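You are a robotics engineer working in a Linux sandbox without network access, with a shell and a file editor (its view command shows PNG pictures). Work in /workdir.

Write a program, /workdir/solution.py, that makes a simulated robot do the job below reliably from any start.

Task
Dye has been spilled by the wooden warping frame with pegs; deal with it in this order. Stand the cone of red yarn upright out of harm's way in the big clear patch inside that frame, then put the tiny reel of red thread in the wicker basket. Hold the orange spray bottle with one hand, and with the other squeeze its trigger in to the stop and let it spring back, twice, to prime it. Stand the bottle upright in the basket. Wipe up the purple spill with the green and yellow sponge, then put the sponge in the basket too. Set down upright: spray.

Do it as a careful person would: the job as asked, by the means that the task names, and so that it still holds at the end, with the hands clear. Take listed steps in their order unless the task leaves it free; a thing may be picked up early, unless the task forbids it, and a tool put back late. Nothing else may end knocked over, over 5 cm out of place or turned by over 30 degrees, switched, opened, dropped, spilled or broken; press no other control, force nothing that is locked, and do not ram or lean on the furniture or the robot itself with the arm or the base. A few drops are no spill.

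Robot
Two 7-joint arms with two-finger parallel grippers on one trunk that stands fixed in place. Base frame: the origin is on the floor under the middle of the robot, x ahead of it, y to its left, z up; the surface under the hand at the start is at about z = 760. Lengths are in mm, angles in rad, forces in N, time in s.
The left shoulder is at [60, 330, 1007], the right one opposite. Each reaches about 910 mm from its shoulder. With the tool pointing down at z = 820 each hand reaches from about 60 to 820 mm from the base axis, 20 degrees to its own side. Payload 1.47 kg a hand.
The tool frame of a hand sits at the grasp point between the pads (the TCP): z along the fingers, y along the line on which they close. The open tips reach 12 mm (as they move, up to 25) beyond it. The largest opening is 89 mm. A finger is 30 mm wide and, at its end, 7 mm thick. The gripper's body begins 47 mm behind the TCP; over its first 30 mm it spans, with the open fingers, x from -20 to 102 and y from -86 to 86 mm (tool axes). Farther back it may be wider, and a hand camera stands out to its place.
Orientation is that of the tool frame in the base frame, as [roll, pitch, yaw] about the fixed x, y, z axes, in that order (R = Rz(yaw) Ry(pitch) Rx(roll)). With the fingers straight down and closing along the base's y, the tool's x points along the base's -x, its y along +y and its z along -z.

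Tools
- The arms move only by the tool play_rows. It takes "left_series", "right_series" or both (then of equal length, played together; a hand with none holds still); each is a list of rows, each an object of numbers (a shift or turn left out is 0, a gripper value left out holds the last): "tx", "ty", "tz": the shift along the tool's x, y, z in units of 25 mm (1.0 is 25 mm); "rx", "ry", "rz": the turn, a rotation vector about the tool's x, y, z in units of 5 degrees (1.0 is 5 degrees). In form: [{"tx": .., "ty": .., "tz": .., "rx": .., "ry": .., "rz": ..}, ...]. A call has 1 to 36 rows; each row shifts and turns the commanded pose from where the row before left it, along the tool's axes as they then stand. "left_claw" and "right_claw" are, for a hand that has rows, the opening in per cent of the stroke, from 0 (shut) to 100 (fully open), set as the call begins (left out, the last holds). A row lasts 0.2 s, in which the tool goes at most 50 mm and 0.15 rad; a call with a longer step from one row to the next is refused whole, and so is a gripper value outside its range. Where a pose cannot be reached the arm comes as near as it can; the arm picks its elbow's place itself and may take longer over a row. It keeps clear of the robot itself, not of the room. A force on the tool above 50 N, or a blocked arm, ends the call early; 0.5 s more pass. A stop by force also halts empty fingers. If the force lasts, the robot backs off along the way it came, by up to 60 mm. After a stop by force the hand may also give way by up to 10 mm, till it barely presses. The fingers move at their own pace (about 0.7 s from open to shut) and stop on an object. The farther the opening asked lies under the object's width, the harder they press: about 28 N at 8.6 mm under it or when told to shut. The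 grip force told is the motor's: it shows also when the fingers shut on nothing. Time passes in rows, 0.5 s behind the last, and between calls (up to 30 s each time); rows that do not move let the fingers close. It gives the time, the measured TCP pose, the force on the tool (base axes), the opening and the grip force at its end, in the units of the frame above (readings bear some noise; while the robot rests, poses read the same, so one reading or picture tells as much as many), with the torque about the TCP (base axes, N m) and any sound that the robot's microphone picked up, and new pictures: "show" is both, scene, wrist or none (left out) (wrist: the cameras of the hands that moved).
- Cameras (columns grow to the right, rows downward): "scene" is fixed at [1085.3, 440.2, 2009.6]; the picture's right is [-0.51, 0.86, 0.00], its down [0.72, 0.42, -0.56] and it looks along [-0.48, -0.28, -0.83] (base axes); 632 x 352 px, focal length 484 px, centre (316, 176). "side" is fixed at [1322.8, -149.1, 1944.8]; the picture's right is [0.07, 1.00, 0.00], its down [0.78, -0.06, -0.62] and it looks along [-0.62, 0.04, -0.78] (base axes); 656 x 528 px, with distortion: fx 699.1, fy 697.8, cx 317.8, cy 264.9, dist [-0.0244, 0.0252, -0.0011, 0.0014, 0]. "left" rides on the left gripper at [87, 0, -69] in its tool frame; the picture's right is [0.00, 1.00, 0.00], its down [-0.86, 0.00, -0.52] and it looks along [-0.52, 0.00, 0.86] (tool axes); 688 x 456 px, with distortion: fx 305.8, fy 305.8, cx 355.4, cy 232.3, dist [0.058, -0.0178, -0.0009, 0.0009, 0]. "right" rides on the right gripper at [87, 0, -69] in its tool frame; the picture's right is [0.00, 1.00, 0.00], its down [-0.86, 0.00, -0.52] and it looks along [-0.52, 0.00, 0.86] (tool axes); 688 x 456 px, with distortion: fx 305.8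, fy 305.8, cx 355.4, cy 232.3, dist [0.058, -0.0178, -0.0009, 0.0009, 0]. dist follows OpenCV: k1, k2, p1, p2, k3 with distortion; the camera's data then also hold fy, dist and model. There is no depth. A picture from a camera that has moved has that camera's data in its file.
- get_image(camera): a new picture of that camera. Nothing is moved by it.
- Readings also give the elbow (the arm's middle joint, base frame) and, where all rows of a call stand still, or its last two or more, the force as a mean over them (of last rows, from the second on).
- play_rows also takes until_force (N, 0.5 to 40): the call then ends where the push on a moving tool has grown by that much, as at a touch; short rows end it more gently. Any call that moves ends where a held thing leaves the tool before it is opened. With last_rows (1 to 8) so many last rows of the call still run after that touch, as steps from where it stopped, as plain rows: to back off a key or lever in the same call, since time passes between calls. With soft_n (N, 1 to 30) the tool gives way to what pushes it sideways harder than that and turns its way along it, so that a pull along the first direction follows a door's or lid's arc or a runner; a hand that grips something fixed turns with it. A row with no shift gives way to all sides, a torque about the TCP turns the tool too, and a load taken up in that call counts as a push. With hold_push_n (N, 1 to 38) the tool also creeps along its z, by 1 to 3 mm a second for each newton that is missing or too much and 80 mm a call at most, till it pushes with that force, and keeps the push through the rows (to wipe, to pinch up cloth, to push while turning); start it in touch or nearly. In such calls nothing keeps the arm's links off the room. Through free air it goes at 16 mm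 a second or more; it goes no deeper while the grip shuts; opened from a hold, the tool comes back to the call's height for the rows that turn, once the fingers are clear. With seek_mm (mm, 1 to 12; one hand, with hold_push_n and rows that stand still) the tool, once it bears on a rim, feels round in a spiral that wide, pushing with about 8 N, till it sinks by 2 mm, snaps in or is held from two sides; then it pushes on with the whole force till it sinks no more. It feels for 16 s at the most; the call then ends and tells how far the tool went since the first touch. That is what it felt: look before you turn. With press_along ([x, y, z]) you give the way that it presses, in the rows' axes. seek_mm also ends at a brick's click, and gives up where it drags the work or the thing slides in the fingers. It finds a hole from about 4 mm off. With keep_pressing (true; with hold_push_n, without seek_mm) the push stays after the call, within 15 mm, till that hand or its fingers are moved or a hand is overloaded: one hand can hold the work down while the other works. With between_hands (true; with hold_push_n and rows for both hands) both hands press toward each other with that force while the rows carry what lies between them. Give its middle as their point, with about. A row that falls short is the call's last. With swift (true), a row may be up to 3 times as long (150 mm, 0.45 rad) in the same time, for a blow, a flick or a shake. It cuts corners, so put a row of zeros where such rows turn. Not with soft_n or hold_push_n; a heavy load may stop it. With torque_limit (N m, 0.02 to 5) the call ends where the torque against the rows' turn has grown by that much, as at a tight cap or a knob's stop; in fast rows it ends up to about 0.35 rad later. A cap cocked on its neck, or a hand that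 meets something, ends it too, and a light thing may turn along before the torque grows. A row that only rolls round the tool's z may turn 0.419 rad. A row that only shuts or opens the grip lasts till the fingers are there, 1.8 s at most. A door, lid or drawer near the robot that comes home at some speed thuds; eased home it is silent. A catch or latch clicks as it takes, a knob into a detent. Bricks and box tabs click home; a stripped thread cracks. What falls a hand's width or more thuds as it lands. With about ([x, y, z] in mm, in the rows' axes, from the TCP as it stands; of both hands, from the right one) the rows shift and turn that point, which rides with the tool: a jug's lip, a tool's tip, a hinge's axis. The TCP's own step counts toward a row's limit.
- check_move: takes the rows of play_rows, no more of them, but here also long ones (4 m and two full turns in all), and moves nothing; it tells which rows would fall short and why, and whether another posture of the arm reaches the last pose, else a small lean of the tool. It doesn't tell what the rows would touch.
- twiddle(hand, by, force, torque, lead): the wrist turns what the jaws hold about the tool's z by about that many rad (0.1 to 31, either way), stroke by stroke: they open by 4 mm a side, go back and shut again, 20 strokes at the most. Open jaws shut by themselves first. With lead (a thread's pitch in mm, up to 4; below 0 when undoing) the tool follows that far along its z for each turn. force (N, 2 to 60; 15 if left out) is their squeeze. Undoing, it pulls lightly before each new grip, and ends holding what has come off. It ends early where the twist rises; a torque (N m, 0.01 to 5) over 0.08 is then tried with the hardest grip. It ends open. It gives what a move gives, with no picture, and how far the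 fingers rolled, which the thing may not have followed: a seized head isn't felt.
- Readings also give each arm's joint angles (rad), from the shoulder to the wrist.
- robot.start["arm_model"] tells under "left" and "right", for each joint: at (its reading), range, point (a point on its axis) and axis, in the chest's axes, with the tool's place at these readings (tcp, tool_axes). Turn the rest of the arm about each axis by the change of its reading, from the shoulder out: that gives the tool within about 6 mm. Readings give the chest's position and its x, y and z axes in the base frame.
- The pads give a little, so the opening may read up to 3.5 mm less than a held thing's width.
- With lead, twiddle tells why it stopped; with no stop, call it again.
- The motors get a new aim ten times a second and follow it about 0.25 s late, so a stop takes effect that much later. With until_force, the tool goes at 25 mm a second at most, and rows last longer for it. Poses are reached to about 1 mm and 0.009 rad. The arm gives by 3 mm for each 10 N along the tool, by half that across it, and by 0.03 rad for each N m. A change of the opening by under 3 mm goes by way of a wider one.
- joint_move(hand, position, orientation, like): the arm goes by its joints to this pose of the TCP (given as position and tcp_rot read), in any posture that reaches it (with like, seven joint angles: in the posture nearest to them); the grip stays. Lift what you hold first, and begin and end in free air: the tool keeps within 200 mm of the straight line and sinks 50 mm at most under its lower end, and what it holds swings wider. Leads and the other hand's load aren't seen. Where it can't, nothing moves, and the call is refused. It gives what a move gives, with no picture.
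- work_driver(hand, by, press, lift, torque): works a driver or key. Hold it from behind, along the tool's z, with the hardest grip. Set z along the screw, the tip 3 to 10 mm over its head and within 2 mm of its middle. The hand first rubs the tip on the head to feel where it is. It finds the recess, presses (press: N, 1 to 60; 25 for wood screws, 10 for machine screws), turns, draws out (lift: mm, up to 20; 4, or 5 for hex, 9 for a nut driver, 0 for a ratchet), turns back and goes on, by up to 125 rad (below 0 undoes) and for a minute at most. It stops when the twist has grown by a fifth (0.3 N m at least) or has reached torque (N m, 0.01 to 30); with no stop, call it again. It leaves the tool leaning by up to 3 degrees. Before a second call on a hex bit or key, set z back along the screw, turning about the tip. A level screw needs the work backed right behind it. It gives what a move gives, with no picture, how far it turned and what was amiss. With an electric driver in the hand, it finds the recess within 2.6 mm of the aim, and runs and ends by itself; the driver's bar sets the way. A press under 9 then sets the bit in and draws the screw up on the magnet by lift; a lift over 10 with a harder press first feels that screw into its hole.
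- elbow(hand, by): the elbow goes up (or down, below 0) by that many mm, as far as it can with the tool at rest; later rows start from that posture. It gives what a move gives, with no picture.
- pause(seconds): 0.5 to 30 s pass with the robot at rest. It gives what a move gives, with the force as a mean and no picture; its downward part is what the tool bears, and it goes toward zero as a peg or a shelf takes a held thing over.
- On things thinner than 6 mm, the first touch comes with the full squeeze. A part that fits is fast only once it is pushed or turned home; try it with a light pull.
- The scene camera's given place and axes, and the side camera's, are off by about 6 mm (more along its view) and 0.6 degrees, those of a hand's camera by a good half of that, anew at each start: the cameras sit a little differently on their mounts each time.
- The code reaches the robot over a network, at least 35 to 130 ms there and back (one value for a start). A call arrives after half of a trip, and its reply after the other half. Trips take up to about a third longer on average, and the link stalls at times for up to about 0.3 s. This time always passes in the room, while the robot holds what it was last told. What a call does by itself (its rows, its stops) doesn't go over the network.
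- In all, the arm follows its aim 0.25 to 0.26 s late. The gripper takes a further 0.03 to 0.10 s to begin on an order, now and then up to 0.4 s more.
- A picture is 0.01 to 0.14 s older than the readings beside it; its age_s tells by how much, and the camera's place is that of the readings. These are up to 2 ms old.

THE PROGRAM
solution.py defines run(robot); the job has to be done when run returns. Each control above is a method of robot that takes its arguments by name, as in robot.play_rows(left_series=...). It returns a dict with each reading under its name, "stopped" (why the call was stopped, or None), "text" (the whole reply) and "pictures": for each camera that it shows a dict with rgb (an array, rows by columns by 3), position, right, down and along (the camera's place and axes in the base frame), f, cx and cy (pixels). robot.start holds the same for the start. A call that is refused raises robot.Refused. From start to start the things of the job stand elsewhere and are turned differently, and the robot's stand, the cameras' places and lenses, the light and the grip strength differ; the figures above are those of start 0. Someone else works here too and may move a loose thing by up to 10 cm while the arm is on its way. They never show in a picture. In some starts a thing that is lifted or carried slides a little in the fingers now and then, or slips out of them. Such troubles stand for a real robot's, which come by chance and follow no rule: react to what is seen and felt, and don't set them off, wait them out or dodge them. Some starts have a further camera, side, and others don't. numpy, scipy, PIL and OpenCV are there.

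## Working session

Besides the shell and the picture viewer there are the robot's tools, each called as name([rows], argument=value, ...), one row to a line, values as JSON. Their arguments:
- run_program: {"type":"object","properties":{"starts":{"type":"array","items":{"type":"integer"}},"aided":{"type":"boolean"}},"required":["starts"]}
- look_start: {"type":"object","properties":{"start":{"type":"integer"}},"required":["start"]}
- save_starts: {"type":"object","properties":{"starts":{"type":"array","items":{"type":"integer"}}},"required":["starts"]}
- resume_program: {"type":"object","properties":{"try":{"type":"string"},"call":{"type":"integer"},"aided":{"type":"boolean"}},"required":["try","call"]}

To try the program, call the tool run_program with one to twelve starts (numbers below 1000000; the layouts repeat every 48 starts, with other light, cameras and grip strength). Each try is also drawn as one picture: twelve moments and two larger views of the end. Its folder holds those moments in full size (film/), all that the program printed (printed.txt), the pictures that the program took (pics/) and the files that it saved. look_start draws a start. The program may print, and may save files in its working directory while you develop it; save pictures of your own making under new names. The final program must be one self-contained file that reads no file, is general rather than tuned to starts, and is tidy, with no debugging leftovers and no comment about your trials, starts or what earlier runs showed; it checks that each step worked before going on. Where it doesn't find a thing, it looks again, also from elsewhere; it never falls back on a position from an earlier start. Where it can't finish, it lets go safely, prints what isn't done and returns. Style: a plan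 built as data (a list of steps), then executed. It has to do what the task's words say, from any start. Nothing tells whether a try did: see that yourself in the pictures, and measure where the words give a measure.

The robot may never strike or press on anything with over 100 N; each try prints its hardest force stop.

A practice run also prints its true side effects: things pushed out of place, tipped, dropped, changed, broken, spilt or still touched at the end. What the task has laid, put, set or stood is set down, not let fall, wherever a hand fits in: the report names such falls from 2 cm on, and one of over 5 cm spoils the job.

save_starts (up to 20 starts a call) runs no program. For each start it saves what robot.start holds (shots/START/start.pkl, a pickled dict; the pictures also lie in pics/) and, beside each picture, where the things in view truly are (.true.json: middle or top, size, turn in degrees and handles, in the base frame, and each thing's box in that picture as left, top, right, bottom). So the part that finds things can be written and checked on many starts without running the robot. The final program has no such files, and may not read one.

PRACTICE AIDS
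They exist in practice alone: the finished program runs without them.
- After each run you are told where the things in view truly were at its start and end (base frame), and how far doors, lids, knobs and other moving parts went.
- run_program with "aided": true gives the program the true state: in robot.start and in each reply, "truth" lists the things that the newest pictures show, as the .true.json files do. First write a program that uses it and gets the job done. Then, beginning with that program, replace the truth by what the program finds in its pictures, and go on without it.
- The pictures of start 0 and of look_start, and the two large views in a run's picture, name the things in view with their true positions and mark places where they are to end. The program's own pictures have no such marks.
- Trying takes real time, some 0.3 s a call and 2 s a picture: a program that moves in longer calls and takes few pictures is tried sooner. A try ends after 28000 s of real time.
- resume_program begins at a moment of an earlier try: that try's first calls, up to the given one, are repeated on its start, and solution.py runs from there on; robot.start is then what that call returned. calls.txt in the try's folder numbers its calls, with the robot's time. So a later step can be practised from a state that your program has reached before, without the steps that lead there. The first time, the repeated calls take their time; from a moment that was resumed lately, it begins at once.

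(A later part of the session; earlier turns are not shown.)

```bash
cd /workdir; cat src/a_head* src/b_shapes* src/c_vision*
```

```text
"""Deal with a dye spill beside a warping frame, with two arms.

The job is the list PLAN at the end of this file. Things are found by fitting their shapes to the
colours in the scene and hand pictures. Grips and paths are chosen by their clearance to those
shapes. Every step is repeated until the pictures and readings show that it has worked.

Lengths are in mm and angles in degrees. A pose is a 4 x 4 matrix in the base frame.
"""
from copy import copy
from dataclasses import dataclass
from functools import lru_cache, reduce
from itertools import product, takewhile

import cv2
import numpy as np
from scipy.spatial import ConvexHull
from scipy.spatial.transform import Rotation

TABLE = 760.0
CELL = 2.0  # the spacing of grids
X, Y, Z = np.eye(3)
SIDES = {"left": 1, "right": -1}


# ---------------------------------------------------------------------------------------- geometry

def pose(position=(0, 0, 0), axes=np.eye(3)):
    matrix = np.eye(4)
    matrix[:3, :3], matrix[:3, 3] = axes, position
    return matrix


def turn(axis, degrees):
    """The rotation matrix about a unit axis."""
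    return cv2.Rodrigues(np.radians(degrees) * np.asarray(axis, float))[0]


def shifted(at, by):
    return pose(at[:3, 3] + by, at[:3, :3])


def placed(at, points):
    return points @ at[:3, :3].T + at[:3, 3]


def inverse(at):
    return pose(-at[:3, :3].T @ at[:3, 3], at[:3, :3].T)


def unit(vector):
    return np.asarray(vector, float) / max(np.linalg.norm(vector), 1e-9)


def distance(a, b):
    return float(np.linalg.norm(a[:3, 3] - b[:3, 3]))


def angle(a, b):
    """The angle between the orientations of two poses."""
    return float(np.degrees(np.arccos(np.clip((np.sum(a[:3, :3] * b[:3, :3]) - 1) / 2, -1, 1))))


def slant(direction):
    """The angle between a unit direction and straight up."""
    return float(np.degrees(np.arccos(np.clip(direction[2], -1, 1))))


def wrapped(degrees):
    return (degrees + 180) % 360 - 180


def tool_pose(position, heading, tilt):
    """A hand with its camera toward `heading` and its fingers tilted toward there as well."""
    return pose(position, turn(Z, heading) @ turn(Y, -tilt) @ np.diag([1.0, -1.0, -1.0]))


# ------------------------------------------------------------------------------------------ shapes

def ring(z, radius, depth=None, at=(0, 0), count=16):
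    around = np.linspace(0, 2 * np.pi, count, endpoint=False)
    return np.c_[at[0] + radius * np.cos(around), at[1] + (depth or radius) * np.sin(around),
                 np.full(count, z)]


def box(xs, ys, zs):
    return np.array(list(product(xs, ys, zs)), float)


def slab(outline, half_width):
    """An outline of (x, z) points, widened along y."""
    return np.array([(x, y, z) for x, z in outline for y in (-half_width, half_width)], float)


def rounded(z, half_x, half_y, radius):
    """The twelve points round a rectangle with rounded corners."""
    around = np.radians([90 * corner + step for corner in range(4) for step in (0, 45, 90)])
    signs = np.repeat([(1, 1), (-1, 1), (-1, -1), (1, -1)], 3, axis=0)
    flat = signs * (half_x - radius, half_y - radius) + radius * np.c_[np.cos(around), np.sin(around)]
    return np.c_[flat, np.full(12, z)]


class Part:
    """A convex piece of one colour."""

    def __init__(self, colour, *points):
        self.colour = colour
        self.corners = np.vstack(points)
        self.middle = (self.corners.min(0) + self.corners.max(0)) / 2
        self.half = (self.corners.max(0) - self.corners.min(0)) / 2
        self.hull = ConvexHull(self.corners)
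        bounds = [np.c_[side * np.eye(3), -side * self.middle - self.half] for side in (1, -1)]
        self.planes = np.unique(np.vstack([self.hull.equations, *bounds]).round(3), axis=0)

    def may_hide(self, points, eye):
        """Whether no face has both the eye and all the points before it."""
        before = self.planes[:, :3] @ np.vstack([eye, points]).T + self.planes[:, 3:]
        return not ((before[:, 0] > 0) & (before[:, 1:].min(1) > -6)).any()

    def surface(self, spacing):
        """Points spread over the faces, about `spacing` apart, the corners among them."""
        points = [self.corners]
        for a, b, c in self.corners[self.hull.simplices]:
            steps = int(2 * max(map(np.linalg.norm, (a - b, b - c, c - a))) / spacing) + 1
            u, v = np.nonzero(np.add.outer(np.arange(steps + 1), np.arange(steps + 1)) <= steps)
            points.append(a + np.outer(u, b - a) / steps + np.outer(v, c - a) / steps)
        points = np.vstack(points)
        return points[np.unique(np.round(points / spacing), axis=0, return_index=True)[1]]


@dataclass(frozen=True)
class Grip:
    """Where the pads can take a thing, in its own frame."""
    point: tuple
    across: tuple           # the line on which the fingers close
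    back: float             # how far the TCP stays short of the point
    width: float            # the opening that is read while the thing is held
    opening: float          # the opening to come with
    loose: float            # the opening to go with
    squeeze: float = 0.0    # the opening to ask for
    sideways: bool = False  # the fingers must come and go square to the thing's axis
    cost: float = 0.0


class Shape:
    """A kind of thing. Its frame has its origin under its middle, with z up when it stands."""

    def __init__(self, name, parts, key, rests=(np.eye(3),), alike=(0,), period=360, grips=(), halo=()):
        self.name, self.parts, self.grips = name, parts, grips
        self.halo = halo      # where it should have a darker surround
        self.key = key        # the colour to search for
        self.rests = rests    # the ways in which it can lie on a floor
        self.period = period  # the turn on the floor after which it looks the same
        self.alike = np.array([pose(axes=turn(Z, degrees)) for degrees in alike])  # the same, about its axis
        self.obstacles = tuple(part for part in parts if part.corners[:, 2].max() > BASKET_FLOOR)
        self.corners = np.vstack([part.corners for part in parts])
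        self.middle = (self.corners.min(0) + self.corners.max(0)) / 2
        self.radius = np.linalg.norm(self.corners - self.middle, axis=1).max()

    def resting(self, xy, heading, rest=np.eye(3), floor=TABLE):
        """Its pose when it rests on a floor with its middle over `xy`."""
        axes = turn(Z, heading) @ rest
        return pose([*(xy[:2] - (axes @ self.middle)[:2]), floor - (self.corners @ axes[2]).min()], axes)

    def spins(self, axes):
        """Whether it is round and stands on its end."""
        return len(self.alike) == len(ROUND) and abs(axes[2, 2]) > 0.99

    def leans(self, at):
        """Whether it lies in none of the ways in which it can on a floor."""
        if len(self.alike) == len(ROUND):
            return min(abs(slant(at[:3, 2]) - slant(rest[:, 2])) for rest in self.rests) > 1
        return max(at[2, :3] @ rest[2] for rest in self.rests) < np.cos(np.radians(1))

    def centre(self, at):
        return placed(at, self.middle)

    def heights(self, at):
        return placed(at, self.corners)[:, 2]


def basket_parts():
    rings = [rounded(0, 77, 77, 20), rounded(8, 72, 72, 15), rounded(89, 80, 80, 17), rounded(85, 93, 93, 28)]
    spans = [(3 * corner + a, 3 * corner + b) for corner in range(4) for a, b in ((0, 2), (2, 3))]
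    walls = [Part("wicker", *[r[np.arange(a, b + 1) % 12] for r in rings]) for a, b in spans]
    return walls + [Part("wicker", rings[0], rounded(BASKET_FLOOR, 77, 77, 20))]


def frame_parts():
    """Seen from the middle of the rail that bears the hank, with x into the frame."""
    parts = [Part("wood", box((x - 20, x + 20), (-295, 295), (0, 26))) for x in (0, FRAME_DEPTH)]
    parts.append(Part("hank", box((-23, 23), (-270, 270), (30, 76))))
    pegs = [(0, y, 76, 143) for y in (-122, 0, 122)]
    for y in (-248, 248):
        parts.append(Part("wood", box((-45, FRAME_DEPTH + 40), (y - 20, y + 20), (26, 50))))
        pegs += [(0, y, 76, 162)] + [(x, y, 50, 162) for x in (83, 170, 257, 344)]
    return parts + [Part("wood", ring(low, 8, at=(x, y), count=6), ring(high, 8, at=(x, y), count=6))
                    for x, y, low, high in pegs]


ROUND = range(0, 360, 15)
BASKET_FLOOR = 8.0
FRAME_DEPTH = 450.0
FRAME_INSIDE = ((23, FRAME_DEPTH - 20), (-228, 228))

CONE = Shape("cone of red yarn",
             [Part("red", ring(0, 41), ring(169, 29.5)), Part("core", ring(169, 16), ring(174, 16))],
             key="red", rests=(np.eye(3), turn(Y, 93.9)), alike=ROUND,
             grips=[Grip((0, 0, 145), (0, 1, 0), 5, 65, 89, 89)])
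REEL = Shape("reel of red thread",
             [Part("flange", ring(0, 14), ring(4, 14)), Part("crimson", ring(4, 12.5), ring(39, 12.5)),
              Part("flange", ring(39, 14), ring(43, 14))],
             halo=[Part("halo", ring(z - 6, 19), ring(z + 6, 19)) for z in (2, 41)],
             key="crimson", rests=(np.eye(3), turn(Y, 90)), alike=ROUND, period=180,
             grips=[Grip((0, 0, 21.5), (0, 1, 0), back, 26, 60, 40, cost=cost) for back, cost in ((26, 0), (15, 9))])
BOTTLE = Shape("spray bottle",
               [Part("label", ring(0, 38, 23), ring(8, 40, 25), ring(66, 40, 26)),
                Part("orange", ring(66, 40, 26), ring(84, 39, 25), ring(105, 29.5, 20.5), ring(136, 13.5)),
                Part("orange", ring(136, 13.5), ring(161, 13.3)),
                Part("amber", ring(161, 16), ring(181, 16)),
                Part("amber", ring(181, 10), ring(194, 10)),
                Part("white", slab([(-34, 200), (-30, 218), (-22, 222), (45, 225), (45, 202), (10, 194),
                                    (-18, 193)], 12)),
                Part("white", slab([(-40, 184), (-34, 200), (-18, 193), (-34, 181)], 11)),
                Part("amber", box((45, 59), (-8, 8), (206, 222))),
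                Part("amber", slab([(33, 200), (42, 200), (47, 174), (39, 174)], 7)),
                Part("amber", slab([(39, 174), (47, 174), (44, 155), (39, 155)], 7))],
               key="orange", rests=(np.eye(3), turn(X, 95), turn(X, -95)),
               grips=[Grip((0, 0, 208), (0, side, 0), 7, 24, 70, 55) for side in (1, -1)]
               + [Grip((0, 0, 150), (side, 0, 0), 17, 31, 45, 45, sideways=True, cost=30) for side in (1, -1)])
SPONGE = Shape("sponge",
               [Part("yellow", rounded(0, 45, 30, 6), rounded(22, 45, 30, 6)),
                Part("green", rounded(22, 45, 30, 6), rounded(32, 45, 30, 6))],
               key="green", rests=(np.eye(3), turn(X, 180), turn(X, 90), turn(X, -90)), alike=(0, 180),
               period=180,
               grips=[Grip((x, 0, 16), (0, 1, 0), back, 39, 84, 66, squeeze=36, cost=abs(x) / 5 + back / 3 - 5)
                      for x in (-15, 0, 15) for back in (16, 25)])
BASKET = Shape("wicker basket", basket_parts(), key="wicker", period=90)
FRAME = Shape("warping frame", frame_parts(), key="wood")


# ------------------------------------------------------------------------------------------ vision

# Each colour after white balance, as (hues in degrees, saturations, least brightness), in shade and in light.
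COLOURS = {
    "red": [((6.5, 17), (0.5, 1.1), 0.09)],
    "crimson": [((-16, 6.5), (0.42, 1.1), 0.09)],
    "orange": [((18, 31), (0.66, 1.1), 0.09), ((18, 36), (0.74, 1.1), 0.6)],
    "amber": [((24, 49), (0.55, 1.1), 0.09), ((33, 62), (0.24, 1.1), 0.88)],
    "wicker": [((27.5, 44), (0.25, 0.78), 0.09)],
    "wood": [((27, 46), (0.4, 1.1), 0.09)],
    "yellow": [((42, 65), (0.33, 1.1), 0.09)],
    "green": [((112, 158), (0.26, 0.8), 0.09)],
    "purple": [((-88, -28), (0.2, 1.1), 0.09)],
}
PALE = ("white", "hank", "flange", "halo")
MIXED = {"label": "orange", "core": "red"}  # partly of that colour, partly white or black


def within(values, span, soft):
    return np.clip(np.minimum(values - span[0], span[1] - values) / soft + 0.5, 0, 1)


class View:
    """A picture, straightened and white-balanced, with the camera that took it."""

    def __init__(self, picture, near):
        self.near = near
        self.origin = np.array(picture["position"], float)
        self.axes = np.array([picture["right"], picture["down"], picture["along"]], float)
        self.focal = np.array([picture["f"], picture.get("fy", picture["f"])], float)
        self.centre = np.array([picture["cx"], picture["cy"]], float)
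        rgb = picture["rgb"].astype(np.float32)
        self.size = np.array(rgb.shape[1::-1])
        self.open = np.ones(rgb.shape[:2], np.float32)
        if picture.get("dist") is not None:
            lens = np.array([[self.focal[0], 0, self.centre[0]], [0, self.focal[1], self.centre[1]], Z])
            rgb, self.open = (cv2.undistort(a, lens, np.array(picture["dist"], float)) for a in (rgb, self.open))
        rgb = cv2.GaussianBlur(rgb, (0, 0), 0.9 if near else 0.6) + 2
        logs = np.log(rgb[::4, ::4].reshape(-1, 3))
        tints = logs - logs.mean(1, keepdims=True)
        grey = (np.abs(tints).max(1) < 0.2) & (logs.mean(1) > np.log(35)) & (logs.max(1) < np.log(250))
        if grey.sum() > 200:
            rgb /= np.exp(np.median(tints[grey], axis=0))
        hue, self.saturation, self.value = cv2.split(cv2.cvtColor(rgb / 255, cv2.COLOR_RGB2HSV))
        self.hue = (hue + 90) % 360 - 90
        self.matches, self.evidences = {}, {}

    def project(self, points):
        """Pixels and depths of points."""
        seen = (points - self.origin) @ self.axes.T
        return self.centre + self.focal * seen[..., :2] / np.maximum(seen[..., 2:], 1.0), seen[..., 2]

    def on_level(self, pixels, height):
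        """Where the rays through pixels meet a level plane."""
        flat = (np.atleast_2d(pixels) - self.centre) / self.focal
        rays = np.c_[flat, np.ones(len(flat))] @ self.axes
        return self.origin + rays * ((height - self.origin[2]) / np.minimum(rays[:, 2:], -0.02))

    def sample(self, image, points):
        """An image's values at a grid of points in the room; nought where they are out of sight."""
        pixels, depth = self.project(points)
        pixels[depth < 20] = -10
        return cv2.remap(image, pixels.astype(np.float32), None, cv2.INTER_LINEAR)

    def outlines(self, parts, at):
        """The parts that lie in front of the camera with their outlines, the farthest first."""
        eye = placed(inverse(at), self.origin)
        found = []
        for part in sorted(parts, key=lambda p: -np.sum(np.maximum(np.abs(eye - p.middle) - p.half, 0) ** 2)):
            pixels, depth = self.project(placed(at, part.corners))
            if depth.min() > 8:
                found.append((part, cv2.convexHull(pixels.astype(np.float32))[:, 0]))
        return found

    def without(self, bodies, margin):
        """This view with nothing to tell where some (parts, pose) pairs lie, or within `margin` pixels."""
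        mask = np.zeros(self.open.shape, np.uint8)
        for parts, at in bodies:
            for _, outline in self.outlines(parts, at):
                cv2.fillConvexPoly(mask, outline.round().astype(np.int32), 1)
        view = copy(self)
        view.open = self.open * (1 - cv2.dilate(mask, np.ones((2 * margin + 1,) * 2, np.uint8)))
        return view

    def match(self, colour):
        """How well each pixel has a colour, from 0 to 1."""
        if colour not in self.matches:
            if colour in PALE:
                match = within(self.saturation, (-1, 0.2), 0.08) * within(self.value, (0.56, 9), 0.2)
            else:
                match = np.max([within(self.hue, hues, 3) * within(self.saturation, saturations, 0.12)
                                * within(self.value, (least, 9), 0.05)
                                for hues, saturations, least in COLOURS[MIXED.get(colour, colour)]], axis=0)
            self.matches[colour] = match
        return self.matches[colour]

    def evidence(self, colour):
        """How much each pixel speaks for or against a part of this colour lying there."""
        if colour not in self.evidences:
            match = self.match(colour)
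            other_thing = np.maximum(within(self.saturation, (0.3, 9), 0.1), self.match("white"))
            against = (1 - match) * (1 - 0.6 * other_thing)
            if colour in MIXED:
                against *= (1 - self.match("white")) * (colour != "core")
            self.evidences[colour] = (0.5 if colour in PALE else 1.0) * (-match if colour == "halo" else match - against)
        return self.evidences[colour]

    def patches(self, shape, at):
        """For each colour of a thing: the window that it covers, and its mask in that window."""
        outlines = self.outlines(shape.halo, at) + self.outlines(shape.parts, at)
        if not outlines:
            return []
        pixels = np.vstack([outline for _, outline in outlines])
        low = np.clip(pixels.min(0), 0, self.size).astype(int)
        high = np.clip(pixels.max(0) + 2, 0, self.size).astype(int)
        if (high - low < 2).any():
            return []
        colours = sorted({part.colour for part, _ in outlines})
        labels = np.zeros((high - low)[::-1], np.uint8)
        for part, outline in outlines:
            cv2.fillConvexPoly(labels, ((outline - low) * 16).astype(np.int32),
                               colours.index(part.colour) + 1, shift=4)
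        window = np.s_[low[1]:high[1], low[0]:high[0]]
        return [(colour, window, labels == index + 1) for index, colour in enumerate(colours)]

    def score(self, shape, at):
        return sum(float(self.evidence(colour)[window][mask] @ self.open[window][mask])
                   for colour, window, mask in self.patches(shape, at))

    def agreement(self, shape, at):
        """The share of a thing's coloured pixels that look right, and the share of it in sight."""
        right = total = 0.0
        for colour, window, mask in self.patches(shape, at):
            matching = float(self.match(colour)[window][mask] @ self.open[window][mask])
            if colour == "halo":
                right -= matching
            elif colour in (*COLOURS, "flange"):
                right += matching
                total += float(self.open[window][mask].sum())
        pixels, depth = self.project(placed(at, shape.corners))
        inside = (depth > 8) & (pixels >= 0).all(1) & (pixels < self.size - 1).all(1)
        columns, rows = pixels[inside].astype(int).T
        return right / max(total, 12.0), float(self.open[rows, columns].sum()) / len(pixels)

    def blobs(self, colour, least):
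        """The middles of the largest patches of a colour."""
        mask = (self.match(colour) * self.open > 0.5).astype(np.uint8)
        _, _, stats, middles = cv2.connectedComponentsWithStats(mask)
        order = np.argsort(-stats[1:, cv2.CC_STAT_AREA])[:8] + 1
        return [middles[index] for index in order if stats[index, cv2.CC_STAT_AREA] >= least]


def climb(score, count, step, finest):
    """Maximise a function of `count` offsets by a pattern search; give the offsets and the score."""
    best = np.zeros(count)
    top = score(best)
    while step >= finest:
        start = best
        for direction in np.eye(count):
            for trial in (best + step * direction, best - step * direction):
                value = score(trial)
                if value > top:
                    best, top = trial, value
                    break
        if best is start:
            step /= 2
            continue
        while (value := score(2 * best - start)) > top:
            start, best, top = best, 2 * best - start, value
    return best, top


def fit(shape, at, views, shifts=(X, Y), turns=(Z,), pivot=None, step=8.0, finest=0.5):
    """Move a thing along and about the given axes to where it fits the views best."""
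    pivot = shape.centre(at) if pivot is None else pivot
    shifts, turns = np.reshape(shifts, (-1, 3)), np.reshape(turns, (-1, 3))

    def moved(offsets):
        axes = cv2.Rodrigues(offsets[len(shifts):] @ turns / min(shape.radius, 200))[0]
        return pose(pivot - axes @ pivot + offsets[:len(shifts)] @ shifts, axes) @ at

    offsets, top = climb(lambda o: sum(view.score(shape, moved(o)) for view in views),
                         len(shifts) + len(turns), step, finest)
    return moved(offsets), top


def quality(shape, at, views):
    """How well a thing at this pose agrees with the view that shows it best, from 0 to 1."""
    return max((right * min(1.0, shown / 0.5) for right, shown in (v.agreement(shape, at) for v in views)),
               default=0.0)
```

```bash
cd /workdir; cat src/d_body* src/e_find* src/f_arm*
```

```text
# --------------------------------------------------------------------------------- the robot's body

WRIST_BEHIND, WRIST_ASIDE, ARM_LENGTH = 247.0, 76.0, 649.0
CAMERA = np.array([87.0, 0.0, -69.0])
FAR = 30.0  # a gap that is wide enough for anything


def finger_reach(opening):
    """How far the fingertips stand out beyond the TCP."""
    return float(np.interp(opening, (24, 55, 89), (24.5, 21, 12)))


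@lru_cache
def hand_parts(opening):
    """The gripper and its camera, in the tool frame."""
    pad, tip = opening / 2, finger_reach(opening)
    knuckle = (np.interp(opening, (24, 55, 89), (62, 74, 87)), -np.interp(opening, (24, 55, 89), (43, 53, 68)))
    finger = [(pad, tip), (pad + 7, tip), (pad + 11, tip - 30), (pad + 12, tip - 40), (pad, tip - 40)]
    link = [(pad, tip - 40), (pad + 14, tip - 39), (pad + 33, tip - 56), knuckle, (50, -95), (15, -75)]
    parts = [Part("hand", [(x, side * y, z) for x in (-15, 15) for y, z in outline])
             for side in (1, -1) for outline in (finger, link)]
    return (
        *parts,
        Part("hand", box((-25, 25), (-30, 30), (-47,)), box((-37, 37), (-52, 52), (-85, -155))),
        Part("hand", box((-60, -30), (-20, 20), (-84, -121))),
        Part("hand", slab([(97, -67), (110, -87), (85, -103), (36, -128), (36, -112), (72, -79)], 16)),
        Part("hand", ring(-155, 50, count=8), ring(-190, 50, count=8)))


@lru_cache
def hand_points(opening):
    return np.vstack([part.surface(7 if index < 4 else 11) for index, part in enumerate(hand_parts(opening))])


@lru_cache
def thing_points(shape):
    return np.vstack([part.surface(8) for part in shape.parts])


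FOREARM = Part("arm", box((-45, 220), (-65, 65), (-187, -230)))
FOREARM_POINTS = FOREARM.surface(20)


@lru_cache(maxsize=16)
def distances(parts):
    """How far the cells of a grid lie from some parts, up to FAR; and where the grid begins."""
    corners = np.vstack([part.corners for part in parts])
    first = corners.min(0) - FAR - 2 * CELL
    field = np.full(((corners.max(0) + FAR - first) / CELL).astype(int) + 3, FAR, np.float32)
    for part in parts:
        low, high = (((part.middle + side * (part.half + FAR) - first) / CELL).astype(int) for side in (-1, 1))
        x, y, z = np.ix_(*[np.float32(start + CELL * np.arange(a, b)) for start, a, b in zip(first, low, high)])
        outside = reduce(np.maximum, (a * x + b * y + d + c * z for a, b, c, d in np.float32(part.planes)))
        window = tuple(map(slice, low, high))
        field[window] = np.minimum(field[window], outside)
    return field, first


def clearance(points, bodies):
    """The least distance, up to FAR, from points to (parts, pose) pairs; negative inside them."""
    least = FAR
    for parts, at in bodies:
        field, first = distances(parts)
        cells = at[:3, :3].T @ points.T - (at[:3, 3] @ at[:3, :3] + first - CELL / 2)[:, None]
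        cells = np.ravel_multi_index((cells / CELL).astype(int), field.shape, mode="clip")
        least = min(least, float(field.take(cells).min()))
    return least


# ---------------------------------------------------------------------------------- finding things

BENCH = ((120, 900), (-720, 470))
HAND_ROOM = 35.0  # what stands in the frame is taller than its rails, so it is given a wider berth


def on_bench(point):
    return all(low < value < high for value, (low, high) in zip(point, BENCH))


def level_grid(xs, ys, height):
    """A grid of points, one to a CELL."""
    x, y = np.meshgrid(np.arange(*xs, CELL), np.arange(*ys, CELL), indexing="ij")
    return np.dstack([x, y, np.full_like(x, height)])


def disc(radius):
    return cv2.getStructuringElement(cv2.MORPH_ELLIPSE, (2 * round(radius / CELL) + 1,) * 2)


def settle(shape, at, views, **steps):
    """Fit a thing that slides and turns on its floor."""
    return fit(shape, at, views, turns=() if shape.spins(at) else (Z,), **steps)


def loosen(shape, at, views, **steps):
    """Fit a thing that may lie anyhow."""
    return fit(shape, at, views, shifts=np.eye(3), turns=at[:3, :2 if len(shape.alike) > 2 else 3].T, **steps)


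def most_likely(shape, guesses, views, count):
    """The rough fits from the best few guesses."""
    guesses = sorted(guesses, key=lambda at: -sum(view.score(shape, at) for view in views))
    return [settle(shape, at, views, step=16, finest=4) for at in guesses[:count]]


def best(fits):
    return max(fits, key=lambda entry: entry[1], default=(None, 0.0))


def search(shape, views, floor_at):
    """The resting pose that fits best wherever a patch of the thing's colour lies, with its score."""
    spots = []
    for view in views:
        for pixel, rest in product(view.blobs(shape.key, shape.radius / 3), shape.rests[:2]):
            spot = view.on_level(pixel, min(shape.centre(shape.resting(Z, 0, rest))[2], TABLE + 85))[0]
            if on_bench(spot) and all(np.linalg.norm(spot - other) > shape.radius / 4 for other in spots):
                spots.append(spot)
    fits = []
    for rest in shape.rests:
        headings = [0] if shape.spins(rest) else range(0, shape.period, 30)
        guesses = [shape.resting(spot, heading, rest, floor_at(spot)) for spot in spots for heading in headings]
        fits += most_likely(shape, guesses, views, 4)
    fits = [at for at, _ in sorted(fits, key=lambda entry: -entry[1])[:3]]
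    if shape is BOTTLE:
        fits += [shifted(turned, (0, 0, shape.heights(at).min() - shape.heights(turned).min()))
                 for at in fits[:1] for turned in [at @ pose(axes=turn(Z, 180))]]
    return best(settle(shape, at, views, step=4) for at in fits)


def search_leaning(shape, near, views):
    """The pose that fits best for a thing that leans on something, about where a resting pose is."""
    guesses = []
    for heading, tilt, spin, rise in product(range(0, 360, 45), (25, 55, 80), range(0, shape.period, 60), (0, 40)):
        if spin == 0 or len(shape.alike) <= 2:
            at = shape.resting(shape.centre(near), heading, turn(Y, tilt) @ turn(Z, spin), TABLE + rise)
            ray = min(views, key=lambda view: np.linalg.norm(view.origin - at[:3, 3])).origin - shape.centre(near)
            guesses.append(shifted(at, ray * (1, 1, 0) * (shape.centre(at) - shape.centre(near))[2] / ray[2]))
    guesses = sorted(guesses, key=lambda at: -sum(view.score(shape, at) for view in views))
    rough = best(loosen(shape, at, views, step=16, finest=4) for at in [near, *guesses[:6]])[0]
    return loosen(shape, rough, views, step=4)


def search_frame(views):
    guesses = [pose((x, y, TABLE)) for x in range(450, 800, 30) for y in range(-250, 200, 40)]
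    return settle(FRAME, best(most_likely(FRAME, guesses, views, 3))[0], views, step=4, finest=1)[0]


def clear_patch(frame, views):
    """The middle of the widest stretch of bare table inside the frame, and the room round it."""
    grid = placed(frame, level_grid(*FRAME_INSIDE, 0))
    covered = seen = bare = np.zeros(grid.shape[:2], bool)
    for view in views:
        between = view.without([(FRAME.parts, frame)], 5).open
        covered = covered | (view.sample(view.open, grid) > 0.5)
        seen = seen | (view.sample(between, grid) > 0.5)
        bare = bare | (view.sample(between * (view.value < 0.45) * (view.saturation < 0.3), grid) > 0.5)
    taken = cv2.morphologyEx((seen & ~bare | ~covered).astype(np.uint8), cv2.MORPH_OPEN, disc(24))
    to_things = cv2.distanceTransform(1 - taken, cv2.DIST_L2, 5)
    to_rails = cv2.distanceTransform(np.pad(np.ones_like(taken), 1), cv2.DIST_L2, 5)[1:-1, 1:-1]
    room = np.minimum(to_rails * CELL, to_things * CELL - HAND_ROOM)
    stretches = cv2.connectedComponents((room > 0.9 * room.max()).astype(np.uint8))[1]
    return grid[stretches == stretches.flat[room.argmax()]].mean(0), float(room.max())


def dye_in(views, xs, ys):
    """The points of the table within these spans that are stained."""
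    grid = level_grid(xs, ys, TABLE)
    stained = np.max([view.sample(view.match("purple") * view.open, grid) for view in views], axis=0) > 0.5
    return grid[cv2.morphologyEx(stained.astype(np.uint8), cv2.MORPH_OPEN, disc(2)) > 0]


# ---------------------------------------------------------------------------------------- the arms

HIGH = TABLE + 270  # at this height an empty hand passes over everything


class Trouble(Exception):
    """Something did not go as planned."""


@dataclass(frozen=True, eq=False)
class Hold:
    """A way to hold a thing."""
    shape: Shape
    grip: Grip
    tool: np.ndarray  # the tool's pose in the thing's frame

    def way_out(self, at):
        """The direction in which the open hand leaves the thing at this pose."""
        return at[:3, :3] @ unit(self.tool[:3, 2] * (-1, -1, 0)) if self.grip.sideways else Z

    def clears_floor(self, at):
        tips = placed(at @ self.tool, hand_points(round(self.grip.width)))
        return tips[:, 2].min() > self.shape.heights(at).min() + 3


@lru_cache
def holds_of(shape):
    """Each grip of a thing, at each lean about its closing line that leaves the fingers room."""
    holds = []
    for grip, lean in product(shape.grips, range(0, 360, 10)):
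        y, z = np.array(grip.across, float), turn(grip.across, lean) @ -Z
        hold = Hold(shape, grip, pose(grip.point - grip.back * z, np.c_[np.cross(y, z), y, z]))
        way = hold.way_out(np.eye(4)) if grip.sideways else -z
        if min(clearance(placed(shifted(hold.tool, way * back), hand_points(grip.opening)),
                         [(shape.obstacles, np.eye(4))]) for back in (0, 15, 30)) > 1.5:
            holds.append(hold)
    return holds


class Arm:
    """One arm: where it is, what it holds and how it is moved."""

    def __init__(self, room, side):
        robot = room.robot
        self.room, self.robot, self.side, self.sign = room, robot, side, SIDES[side]
        self.shoulder = np.add(robot.start["chest position"], robot.start["arm_model"][side]["point"][0])
        self.hold = None
        self.note(robot.start)
        self.aim = self.at

    def note(self, reading):
        axes = Rotation.from_euler("xyz", reading[f"{self.side}_tcp_rot"]).as_matrix()
        self.at = pose(reading[f"{self.side}_position"], axes)
        self.width = reading[f"{self.side}_gripper_width"]
        self.squeeze = reading[f"{self.side}_grasp_force"]
        self.elbow = np.array(reading[f"{self.side}_elbow"])

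    def load_at(self):
        return self.at @ inverse(self.hold.tool)

    def hand(self):
        return hand_parts(round(self.width)), self.at

    def forearm(self):
        cube = box(*[(-60, 60)] * 3)
        return [Part("arm", cube + self.elbow, cube + placed(self.at, -WRIST_BEHIND * Z))], np.eye(4)

    def points(self, tool, opening):
        """Points on the hand and the near end of the forearm, for a pose of the tool."""
        toward = tool[:3, :3].T @ (self.shoulder + 250 * Z - tool[:3, 3])
        wrist = pose(axes=turn(Z, np.degrees(np.arctan2(toward[1], toward[0]))))
        return np.vstack([placed(tool, hand_points(opening)), placed(tool @ wrist, FOREARM_POINTS)])

    def bearing(self, tools):
        """The heading from the wrist to the shoulder."""
        toward = self.shoulder - tools[..., :3, 3] + WRIST_BEHIND * tools[..., :3, 2]
        return np.degrees(np.arctan2(toward[..., 1], toward[..., 0]))

    def twist(self, tools):
        """How far the last joint has turned the camera from facing the shoulder; it cannot pass -30."""
        heading = np.arctan2(tools[..., 1, 0] + tools[..., 0, 1], tools[..., 0, 0] - tools[..., 1, 1])
        return (self.sign * (np.degrees(heading) - self.bearing(tools)) + 30) % 360 - 30

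    def stretch(self, tools):
        """The distance from the shoulder to the wrist."""
        toward = self.shoulder - tools[..., :3, 3] + WRIST_BEHIND * tools[..., :3, 2]
        along = np.sum(toward * tools[..., :3, 2], axis=-1)
        return np.hypot(along, np.sqrt(np.maximum(np.sum(toward ** 2, axis=-1) - along ** 2, 0)) - WRIST_ASIDE)

    def effort(self, tools):
        """What it costs to bring the tool to these poses; infinite where the arm cannot."""
        stretch, twist = self.stretch(tools), self.twist(tools)
        cost = (np.interp(stretch, (200, 300, ARM_LENGTH - 80, ARM_LENGTH - 15), (20, 0, 0, 20))
                + np.interp(twist, (0, 90, 180, 260, 305), (25, 2, 0, 2, 25)))
        own_side = self.sign * tools[..., 1, 3] > -270
        return np.where((stretch < ARM_LENGTH - 15) & (twist > 0) & (twist < 305) & own_side, cost, np.inf)

    def strain(self, tools):
        """The same for a hand that comes down from above, and had better point down."""
        raised = tools.copy()
        raised[..., 2, 3] = np.maximum(tools[..., 2, 3] + 170, HIGH)
        tilt = np.degrees(np.arccos(np.clip(-tools[..., 2, 2], -1, 1)))
        cost = (tilt / 11) ** 2 + 80 * np.abs(tools[..., 2, 1]) - 20 * np.minimum(tools[..., 2, 0], 0)
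        return np.where(tilt < 72, cost + np.maximum(self.effort(tools), self.effort(raised)), np.inf)

    def path(self, start, waypoints, stride, swing):
        """Poses along straight lines, turning the way round that the last joint can."""
        poses = [start]
        for end in waypoints:
            start, change = poses[-1], end[:3, :3] @ poses[-1][:3, :3].T
            yaw = np.degrees(np.arctan2(change[1, 0] - change[0, 1], change[0, 0] + change[1, 1]))
            needed = self.sign * (self.twist(end) - self.twist(start)) + wrapped(self.bearing(end)
                                                                               - self.bearing(start))
            if angle(start, end) > 10:
                yaw = needed + wrapped(yaw - needed)
            tip = Rotation.from_matrix(turn(Z, -yaw) @ change).as_rotvec()
            count = int(max(distance(start, end) / stride, np.hypot(yaw, np.degrees(np.linalg.norm(tip))) / swing)) + 1
            poses += [pose(start[:3, 3] + share * (end - start)[:3, 3],
                           turn(Z, share * yaw) @ cv2.Rodrigues(share * tip)[0] @ start[:3, :3])
                      for share in np.arange(1, count + 1) / count]
        return poses

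    @staticmethod
    def rows(poses):
        steps = [inverse(a) @ b for a, b in zip(poses, poses[1:])]
        values = [[*step[:3, 3] / 25, *Rotation.from_matrix(step[:3, :3]).as_rotvec(degrees=True) / 5]
                  for step in steps]
        return [dict(zip(("tx", "ty", "tz", "rx", "ry", "rz"), map(float, row))) for row in values]

    def reaches(self, waypoints):
        rows = self.rows(self.path(self.aim, waypoints, 200, 45))[:36]
        try:
            return "every row is in reach" in self.robot.check_move(**{f"{self.side}_series": rows})["text"]
        except self.robot.Refused:
            return False

    def play(self, rows, **options):
        """Play rows; tell why they were stopped, if they were."""
        reply = self.robot.play_rows(**{f"{self.side}_series": rows}, **options)
        for arm in self.room.arms:
            arm.note(reply)
        if reply["stopped"] or "hold_push_n" in options:
            self.aim = self.at
        return reply["stopped"]

    def grips(self, grip):
        return self.squeeze > 2.5 and abs(self.width - grip.width) < 12

    def check_grip(self):
        """Fail if the grip on the load has gone slack; shut the fingers again to see whether it is still there."""
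        if not self.hold or self.grips(self.hold.grip):
            return
        shape, grip = self.hold.shape, self.hold.grip
        self.fingers(grip.squeeze)
        if self.grips(grip):
            raise Trouble(f"the {shape.name} slid in the fingers")
        self.room.lose(shape, self.load_at())
        self.hold = None
        raise Trouble(f"the {shape.name} slipped out of the fingers")

    def move(self, *waypoints, stride=None, **options):
        """Go through the waypoints. Tell whether a touch that was asked for ended the move."""
        stride = stride or (25 if self.hold else 40)
        poses = self.path(self.aim, waypoints, stride, 5.5 if self.hold else 8)
        for first in range(0, len(poses) - 1, 36):
            leg = poses[first:first + 37]
            self.aim = leg[-1]
            stopped = self.play(self.rows(leg), **options)
            self.check_grip()
            if stopped and "as was asked" in stopped:
                return True
            if stopped:
                raise Trouble(f"the {self.side} arm {stopped}")
        missed = distance(self.at, waypoints[-1]), angle(self.at, waypoints[-1])
        if missed[0] > 2.5 or missed[1] > 1:
            self.aim = self.at
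        if missed[0] > 15 or missed[1] > 5:
            raise Trouble(f"the {self.side} arm fell short")
        return False

    def feel(self, target, force=6.0, stride=5):
        """Go slowly to a pose where nothing should be in the way."""
        if self.move(target, stride=stride, until_force=force):
            raise Trouble(f"the {self.side} hand touched something")

    def fingers(self, opening):
        self.play([{"tx": 0.0}] * 2, **{f"{self.side}_claw": min(100.0, opening / 0.89)})

    def let_go(self, opening):
        self.hold = None
        self.fingers(opening)
```

```bash
cd /workdir; cat src/g_room* src/h_carry*
```

```text
# ---------------------------------------------------------------------------------------- the room

LOOSE = (CONE, BOTTLE, BASKET, SPONGE, REEL)
LOOKOUTS = ((400, -150), (400, 150), (400, -450), (600, -250), (600, 200), (280, 0))


class Room:
    """Where the things are, and the ways of the hands between them."""

    def __init__(self, robot):
        self.robot = robot
        self.arms = [Arm(self, side) for side in SIDES]
        self.at = {}       # the pose in which each thing was seen last
        self.seen = set()  # the things that the latest look showed
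        self.fallen = set()  # the things that have fallen since they were held last, and may lean on others
        self.patch = None
        self.dye = np.empty((0, 3))
        self.strokes = 0   # how often the trigger has been squeezed

    def other(self, arm):
        return self.arms[arm is self.arms[0]]

    def nearest(self, point):
        return min(self.arms, key=lambda arm: np.linalg.norm(arm.shoulder - point))

    def holder(self, shape):
        return next((arm for arm in self.arms if arm.hold and arm.hold.shape is shape), None)

    def bodies(self, but=None):
        return [(shape.obstacles, at) for shape, at in self.at.items()
                if shape is not but and not self.holder(shape)]

    def in_basket(self, point, margin=0):
        return BASKET in self.at and np.abs(placed(inverse(self.at[BASKET]), point)[:2]).max() < 75 - margin

    def floor_at(self, point):
        return TABLE + BASKET_FLOOR * self.in_basket(point)

    def lose(self, shape, at):
        """Note that a thing has fallen from this pose."""
        self.at[shape] = shifted(at, Z * (self.floor_at(shape.centre(at)) - shape.heights(at).min()))
        self.fallen.add(shape)
        self.seen = set()

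    # Looking

    def view(self, camera, picture=None):
        """A picture with the robot's hands and arms left out."""
        picture = picture or self.robot.get_image(camera=camera)["pictures"][camera]
        view = View(picture, near=camera != "scene")
        return view.without([arm.hand() for arm in self.arms]
                            + [arm.forearm() for arm in self.arms if arm.side != camera], 9 if view.near else 4)

    def look(self, *cameras, pictures=None):
        """Take pictures and bring the poses up to date. Give the views, with the loose things left out."""
        views = [self.view(camera, (pictures or {}).get(camera)) for camera in cameras]
        for arm in self.arms:
            if arm.hold:
                self.check_hold(arm, [view for view, camera in zip(views, cameras) if camera == arm.side])
                views = [view.without([(arm.hold.shape.parts, arm.load_at())], 12) for view in views]
        self.seen = set()
        for shape in LOOSE:
            if not self.holder(shape):
                self.locate(shape, views)
        return [view.without([(shape.parts, self.at[shape]) for shape in self.seen], 3) for view in views]

    def check_hold(self, arm, views):
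        """Follow a thing that has slid or swung in the fingers."""
        shape, at = arm.hold.shape, arm.load_at()
        if views:
            x, y, z = arm.at[:3, :3].T
            now, score = fit(shape, at, views, shifts=(x, z), turns=(y,), pivot=arm.at[:3, 3], step=4)
            if quality(shape, now, views) > 0.6 and views[0].score(shape, at) < 0.8 * score:
                arm.hold = Hold(shape, arm.hold.grip, inverse(now) @ arm.at)

    def unhidden(self, shape, at, views):
        """The views without the pieces of other things that may hide a thing at this pose."""
        corners = placed(at, shape.corners)
        return [view.without([([part for part in parts
                                if part.may_hide(placed(inverse(there), corners), placed(inverse(there), view.origin))],
                               there) for parts, there in self.bodies(but=shape)], 2) for view in views]

    def locate(self, shape, views):
        """Follow a thing from where it was; if it is not there, search the views for it."""
        fits, known = [], self.at.get(shape)
        good, fair = (0.5, 0.35) if shape is REEL else (0.75, 0.55)
        if known is not None:
            clear = self.unhidden(shape, known, views)
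            showing = [view for view in clear if view.agreement(shape, known)[1] > 0.3]
            if not showing and len(views) == 1:
                return
            at = (loosen if shape.leans(known) else settle)(shape, known, clear, step=4)[0]
            moved = np.linalg.norm(shape.centre(at) - shape.centre(known))
            nearest = min(np.linalg.norm(view.origin - known[:3, 3]) for view in showing or views)
            if moved < np.clip(nearest / 30, 10, 25) and quality(shape, at, clear) > good and not shape.leans(at):
                self.at[shape] = at if nearest < 480 else known
                self.seen.add(shape)
                return
            fits.append(at)
        others = [(other.parts, self.at[other]) for other in self.seen - {shape, BASKET}]
        rest = [view.without(others, 2) for view in views]
        found = search(shape, rest, (lambda point: TABLE) if shape is BASKET else self.floor_at)[0]
        fits += [] if found is None else [settle(shape, found, self.unhidden(shape, found, rest), step=2)[0]]
        at = max(fits, key=lambda at: self.merit(shape, at, rest), default=None)
        if at is None:
            return
        if shape in self.fallen:
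            near = [view for view in self.unhidden(shape, at, rest) if view.near]
            leaning = [search_leaning(shape, at, near)[0]] if near else []
            at = max([at, *leaning], key=lambda at: self.merit(shape, at, rest))
        if self.merit(shape, at, rest) > 0 and quality(shape, at, self.unhidden(shape, at, rest)) > fair:
            self.at[shape] = at
            self.seen.add(shape)

    def merit(self, shape, at, views):
        """A pose's score; one that leans counts for less, and only if there is something to lean on."""
        score = sum(view.score(shape, at) for view in self.unhidden(shape, at, views))
        if not shape.leans(at):
            return score
        propped = clearance(placed(at, thing_points(shape)), self.bodies(but=shape)) < 12
        return 0.87 * score * (propped and shape.heights(at).min() > TABLE - 12)

    def survey(self):
        """Draw the empty hands back and look with every camera."""
        for arm in self.arms:
            self.park(arm)
        return self.look("scene", *SIDES)

    def look_at(self, point, arm=None, height=400):
        """Look down on a point of the table with a hand's camera."""
        arm = arm or self.nearest(point)
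        self.park(self.other(arm))
        outward = np.degrees(np.arctan2(*(point - arm.shoulder)[1::-1]))
        for tilt in (15, 30, 45, 60):
            tool = tool_pose((0, 0, 0), outward, tilt)
            ray = tool[:3, :3] @ turn(Y, -20) @ Z
            tool[:3, 3] = point + ray * height / ray[2] - tool[:3, :3] @ CAMERA
            if arm.effort(tool) < 10:
                break
        self.travel(arm, tool)
        return self.look(arm.side)

    def find(self, shape):
        """Make sure that a thing's pose is fresh, looking from more and more places."""
        if shape not in self.seen and not self.holder(shape):
            self.survey()
        last = [shape.centre(self.at[shape])[:2]] if shape in self.at else []
        for x, y in [*last, *LOOKOUTS]:
            if shape in self.seen or self.holder(shape):
                return
            self.look_at(np.array([x, y, TABLE]))
        if shape not in self.seen:
            self.at.pop(shape, None)
            raise Trouble(f"the {shape.name} is not to be seen")

    # Moving

    def route(self, arm, start, end, hold):
        """Waypoints up, across and down, just high enough to pass everything. A load stays low while it can."""
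        bodies = self.bodies(but=hold and hold.shape) + [(hand_parts(89), self.other(arm).at)]
        load = placed(inverse(hold.tool), thing_points(hold.shape)) if hold else np.empty((0, 3))

        def free(tool):
            cloud = np.vstack([arm.points(tool, round(arm.width)), placed(tool, load)])
            return cloud[:, 2].min() > TABLE + 8 and clearance(cloud, bodies) > 22

        if hold:
            level = shifted(end, Z * (start - end)[2, 3])
            start = [start, *takewhile(free, arm.path(start, [level], 30, 15))][-1]
        near = distance(start, end) < 60 and angle(start, end) < 20
        lowest = max(start[2, 3], end[2, 3]) if near else start[2, 3] if hold else HIGH
        for height in np.arange(lowest, HIGH + 200, 15):
            first, last = (shifted(at, Z * max(height - at[2, 3], 0)) for at in (start, end))
            if hold:
                first = shifted(first, Z * (last - first)[2, 3])
            if all(map(free, arm.path(first, [last], 30, 15))):
                return [start, first, last, end]
        raise Trouble(f"the {arm.side} hand has no free way")

    def travel(self, arm, end):
        arm.move(*self.route(arm, arm.aim, end, arm.hold))

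    def park(self, arm):
        """Take an empty hand out to its side, from where its camera overlooks the table."""
        rest = tool_pose((350, arm.sign * 510, 1100), arm.sign * 90, 0)
        if not arm.hold and distance(arm.aim, rest) > 20:
            self.travel(arm, rest)


# --------------------------------------------------------------------------- taking and setting down

RELAY_COST = 130.0
LIFT = 15.0  # how high things are carried over bare table


def cheapest(options):
    return sorted(options, key=lambda option: option[0])


def crowding(points, bodies, way=Z, spare=0.0):
    """What it costs that points come near things, here and on their way out."""
    gap = clearance(points, bodies) + spare
    if 2.5 <= gap:
        gap = min(gap, clearance(np.vstack([points + back * way for back in (35, 75, 120, 170)]), bodies) + spare)
    return max(25 - gap, 0) ** 2 / 8 if 2.5 <= gap else np.inf


def goals_for(room, shape, entries):
    """Those of some (pose, cost) pairs at which a thing has room, and all that look alike, as arrays."""
    bodies = room.bodies(but=shape)
    costs = np.array([cost + crowding(placed(at, thing_points(shape)), bodies, spare=3) / 2 for at, cost in entries])
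    poses = np.array([at for at, _ in entries])[costs < np.inf, None] @ shape.alike
    return poses.reshape(-1, 4, 4), np.repeat(costs[costs < np.inf], len(shape.alike))


def ranked(room, arm, hold, goals, opening, count=1, bound=np.inf):
    """The few goals that cost least to come to with a hold, as (cost, pose)."""
    poses, costs = goals
    costs = costs + arm.strain(poses @ hold.tool)
    bodies = room.bodies(but=hold.shape)
    found = []
    for index in np.argsort(costs)[:150]:
        if costs[index] >= bound:
            break
        at = poses[index]
        cost = costs[index] + crowding(arm.points(at @ hold.tool, opening), bodies, hold.way_out(at))
        if cost < bound and hold.clears_floor(at):
            found = cheapest([*found, (cost, at)])[:count]
            bound = found[-1][0] if len(found) == count else bound
    return found


def placing(room, goals):
    """The need to set a thing down at one of the goals: a function that gives its cost for a hold."""
    def cost(arm, hold, bound=np.inf):
        return next((cost for cost, _ in ranked(room, arm, hold, goals, hold.grip.loose, bound=bound)), np.inf)
    return cost


def picks(room, shape):
    """The ways to come to a thing, as (cost, arm, hold, its pose), the cheapest first."""
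    here = room.at[shape] @ shape.alike, np.zeros(len(shape.alike))
    return cheapest((cost + hold.grip.cost, arm, hold, at) for arm in room.arms for hold in holds_of(shape)
                    for cost, at in ranked(room, arm, hold, here, hold.grip.opening))


def ways_to_take(room, shape, need):
    """The cheapest few ways to take a thing for a need, as (cost, arm, hold, its pose)."""
    ways = []
    for cost, arm, hold, at in picks(room, shape):
        bound = min([way[0] + 10 for way in ways], default=np.inf)
        if cost < bound and not hold.grip.sideways and (later := need(arm, hold, bound - cost)) < np.inf:
            ways.append((cost + later, arm, hold, at))
    return cheapest(ways)[:6]


def can_take(room, arm, hold, at, *then):
    """Ask the robot whether the arm reaches a thing, and some poses after it."""
    room.park(room.other(arm))
    tool = at @ hold.tool
    return arm.reaches([*room.route(arm, arm.aim, shifted(tool, 70 * hold.way_out(at)), None), tool, *then])


def take(room, arm, hold, at):
    """Come down on a thing, following it in the pictures, and close on it. Fail if it has been moved."""
    shape, tool, way = hold.shape, at @ hold.tool, hold.way_out(at)
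    room.park(room.other(arm))
    arm.fingers(hold.grip.opening)
    room.travel(arm, shifted(tool, way * max(HIGH - tool[2, 3], 70) if way[2] > 0.7 else way * 70))
    for back in (45, 0, 0):
        room.look(arm.side)
        if shape not in room.seen:
            return back_off(arm, way)
        now = min(room.at[shape] @ shape.alike @ hold.tool, key=lambda other: angle(other, tool))
        if distance(now, tool) > (25 if back else 10) or angle(now, tool) > 15:
            return back_off(arm, way)
        tool = now
        if back:
            arm.move(shifted(tool, way * ((arm.aim - tool)[:3, 3] @ way)))
        if distance(arm.at, shifted(tool, way * back)) > 2.5:
            arm.feel(shifted(tool, way * back))
    arm.fingers(hold.grip.squeeze)
    if not arm.grips(hold.grip):
        arm.let_go(hold.grip.opening)
        return back_off(arm, way)
    arm.hold = hold
    room.fallen.discard(shape)


def back_off(arm, way):
    arm.move(shifted(arm.aim, way * (max(HIGH - arm.aim[2, 3], 0) if way[2] > 0.7 else 60)), stride=15)


def above(room, arm, at):
    """The lowest pose of the tool over a goal in which the hand and its load are well clear."""
    hold, bodies = arm.hold, room.bodies()
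    cloud = np.vstack([arm.points(at @ hold.tool, round(arm.width)), placed(at, thing_points(hold.shape))])
    rise = max([LIFT] + [rise + 15 for rise in range(0, 250, 15) if clearance(cloud + rise * Z, bodies) < 22])
    return shifted(at @ hold.tool, rise * Z)


def set_down(room, arm, goals):
    """Carry what an arm holds to the best of the goals, lower it till it touches, and leave it there."""
    shape = arm.hold.shape
    room.park(room.other(arm))
    for look in range(4):
        options = ranked(room, arm, arm.hold, goals(room, shape), arm.hold.grip.loose, count=4)
        at = next((at for _, at in options if arm.reaches(
            [*room.route(arm, arm.aim, above(room, arm, at), arm.hold), at @ arm.hold.tool])), None)
        if at is None:
            raise Trouble(f"there is no room to set the {shape.name} down")
        over = above(room, arm, at)
        there = look and distance(arm.aim, over) < 30 and angle(arm.aim, over) < 20
        room.travel(arm, over)
        if there:
            break
        room.look(arm.side)
    lower(room, arm, at)


def lower(room, arm, at):
    """Lower what an arm holds toward a pose till it touches, and leave it there."""
    hold, shape, over = arm.hold, arm.hold.shape, arm.aim
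    tool = at @ hold.tool
    beyond = 14 * (shape.heights(at).min() < room.floor_at(shape.centre(at)) + 1)
    if over[2, 3] < tool[2, 3] + 25 or not arm.move(shifted(tool, LIFT * Z), stride=5, until_force=4.0):
        arm.move(shifted(tool, -beyond * Z), stride=2, until_force=3.0)
    if arm.at[2, 3] > tool[2, 3] + 18:
        arm.move(over, stride=10)
        raise Trouble(f"the {shape.name} met something on its way down")
    room.at[shape] = shifted(at, Z * (room.floor_at(shape.centre(at)) - shape.heights(at).min()))
    arm.let_go(hold.grip.loose)
    back_off(arm, hold.way_out(at))
    room.look(arm.side)


def on_table(room, shape):
    """Goals on free table in front of the frame, where both hands can reach."""
    entries, bodies = [], room.bodies(but=shape)
    for x, y in product(range(-290, -100, 30), range(-210, 241, 30)):
        spot = placed(room.at[FRAME], np.array([x, y, 0]))
        if not (np.linalg.norm(room.dye - spot, axis=1) < 55).any():
            cost = np.hypot(x + 220, spot[1]) / 6 + FAR - clearance(spot + ring(30, 75), bodies)
            entries += [(shape.resting(spot, heading, rest), cost + 20 * index)
                        for index, rest in enumerate(shape.rests[:2 if shape is SPONGE else 1])
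                        for heading in ([0] if shape.spins(rest) else range(0, shape.period, 30))]
    poses, costs = goals_for(room, shape, entries)
    plain = [hold for hold in holds_of(shape) if abs(hold.tool[2, 2]) > 0.9]
    return poses, costs + sum(np.min([arm.strain(poses @ hold.tool) for hold in plain], axis=0) for arm in room.arms)


def upright(room, shape):
    return slant(room.at[shape][:3, 2]) < 8


def raising(room, arm, hold, at):
    """The cheapest way to stand a lying thing up with its foot on the table, as (cost, its poses)."""
    shape, bodies = hold.shape, room.bodies(but=hold.shape)
    hinge, shares = unit(np.cross(at[:3, 2], Z)), np.linspace(0, 1, 13)
    options = []
    for yaw, x, y in product(range(-120, 121, 30), (0, -50, 50), (0, -50, 50)):
        poses = [pose(at[:3, 3] + share * np.array([x, y, 0]),
                      turn(Z, share * yaw) @ turn(hinge, share * slant(at[:3, 2])) @ at[:3, :3]) for share in shares]
        poses = np.array([shifted(at, Z * (TABLE + 2 - shape.heights(at).min())) for at in poses])
        cost = arm.effort(poses @ hold.tool).max() + abs(yaw) / 10 + np.hypot(x, y) / 5
        options.append((cost + max(room.at[FRAME][0, 3] - 280 - poses[-1, 0, 3], 0), poses))
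    found = (np.inf, None)
    for cost, poses in cheapest(options):
        if cost >= found[0]:
            break
        hand = [arm.points(at @ hold.tool, hold.grip.loose) for at in poses[1:]]
        gap = min(clearance(np.vstack(hand + [hand[-1] + 60 * hold.way_out(poses[-1])]), bodies),
                  *[clearance(placed(at, thing_points(shape)), bodies) + 100 * (1 - share) ** 4
                    for at, share in zip(poses, shares)])
        if gap > 3:
            found = min(found, (cost + (FAR - gap) ** 2 / 8, poses), key=lambda option: option[0])
    return found


def stand_up(room, shape):
    """Try the best way to stand up a thing that lies on the table; tell whether there was one."""
    if upright(room, shape) or shape.leans(room.at[shape]) or shape not in (CONE, BOTTLE):
        return False
    ways = [(cost + later, arm, hold, at, poses) for cost, arm, hold, at in picks(room, shape)[:16]
            for later, poses in [raising(room, arm, hold, at)] if later < np.inf]
    for _, arm, hold, at, poses in cheapest(ways):
        if can_take(room, arm, hold, at, *poses[::3] @ hold.tool):
            take(room, arm, hold, at)
            if arm.hold:
                poses = shifted(np.eye(4), (arm.load_at() - at)[:3, 3] * (1, 1, 0)) @ poses
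                arm.move(*poses[1:] @ hold.tool, stride=10)
                lower(room, arm, shifted(poses[-1], -2 * Z))
            return True
    return False


def take_for(room, shape, need):
    """Try the best way to take a thing for a need; tell whether there was one."""
    for _, arm, hold, at in ways_to_take(room, shape, need):
        if can_take(room, arm, hold, at):
            take(room, arm, hold, at)
            if arm.hold:
                arm.move(shifted(arm.aim, (LIFT + 2) * Z), stride=6)
            return True
    return False


def fetch(room, shape, need):
    """Get a thing into a hand in a way that meets a need, by way of the table if it must; give the arm."""
    for _ in range(6):
        arm = room.holder(shape)
        if arm and need(arm, arm.hold) < np.inf:
            return arm
        if arm:
            set_down(room, arm, on_table)
        room.find(shape)
        if not (stand_up(room, shape) or take_for(room, shape, need)
                or take_for(room, shape, placing(room, on_table(room, shape)))):
            raise Trouble(f"there is no way to take the {shape.name}")
    raise Trouble(f"the {shape.name} could not be taken")
```

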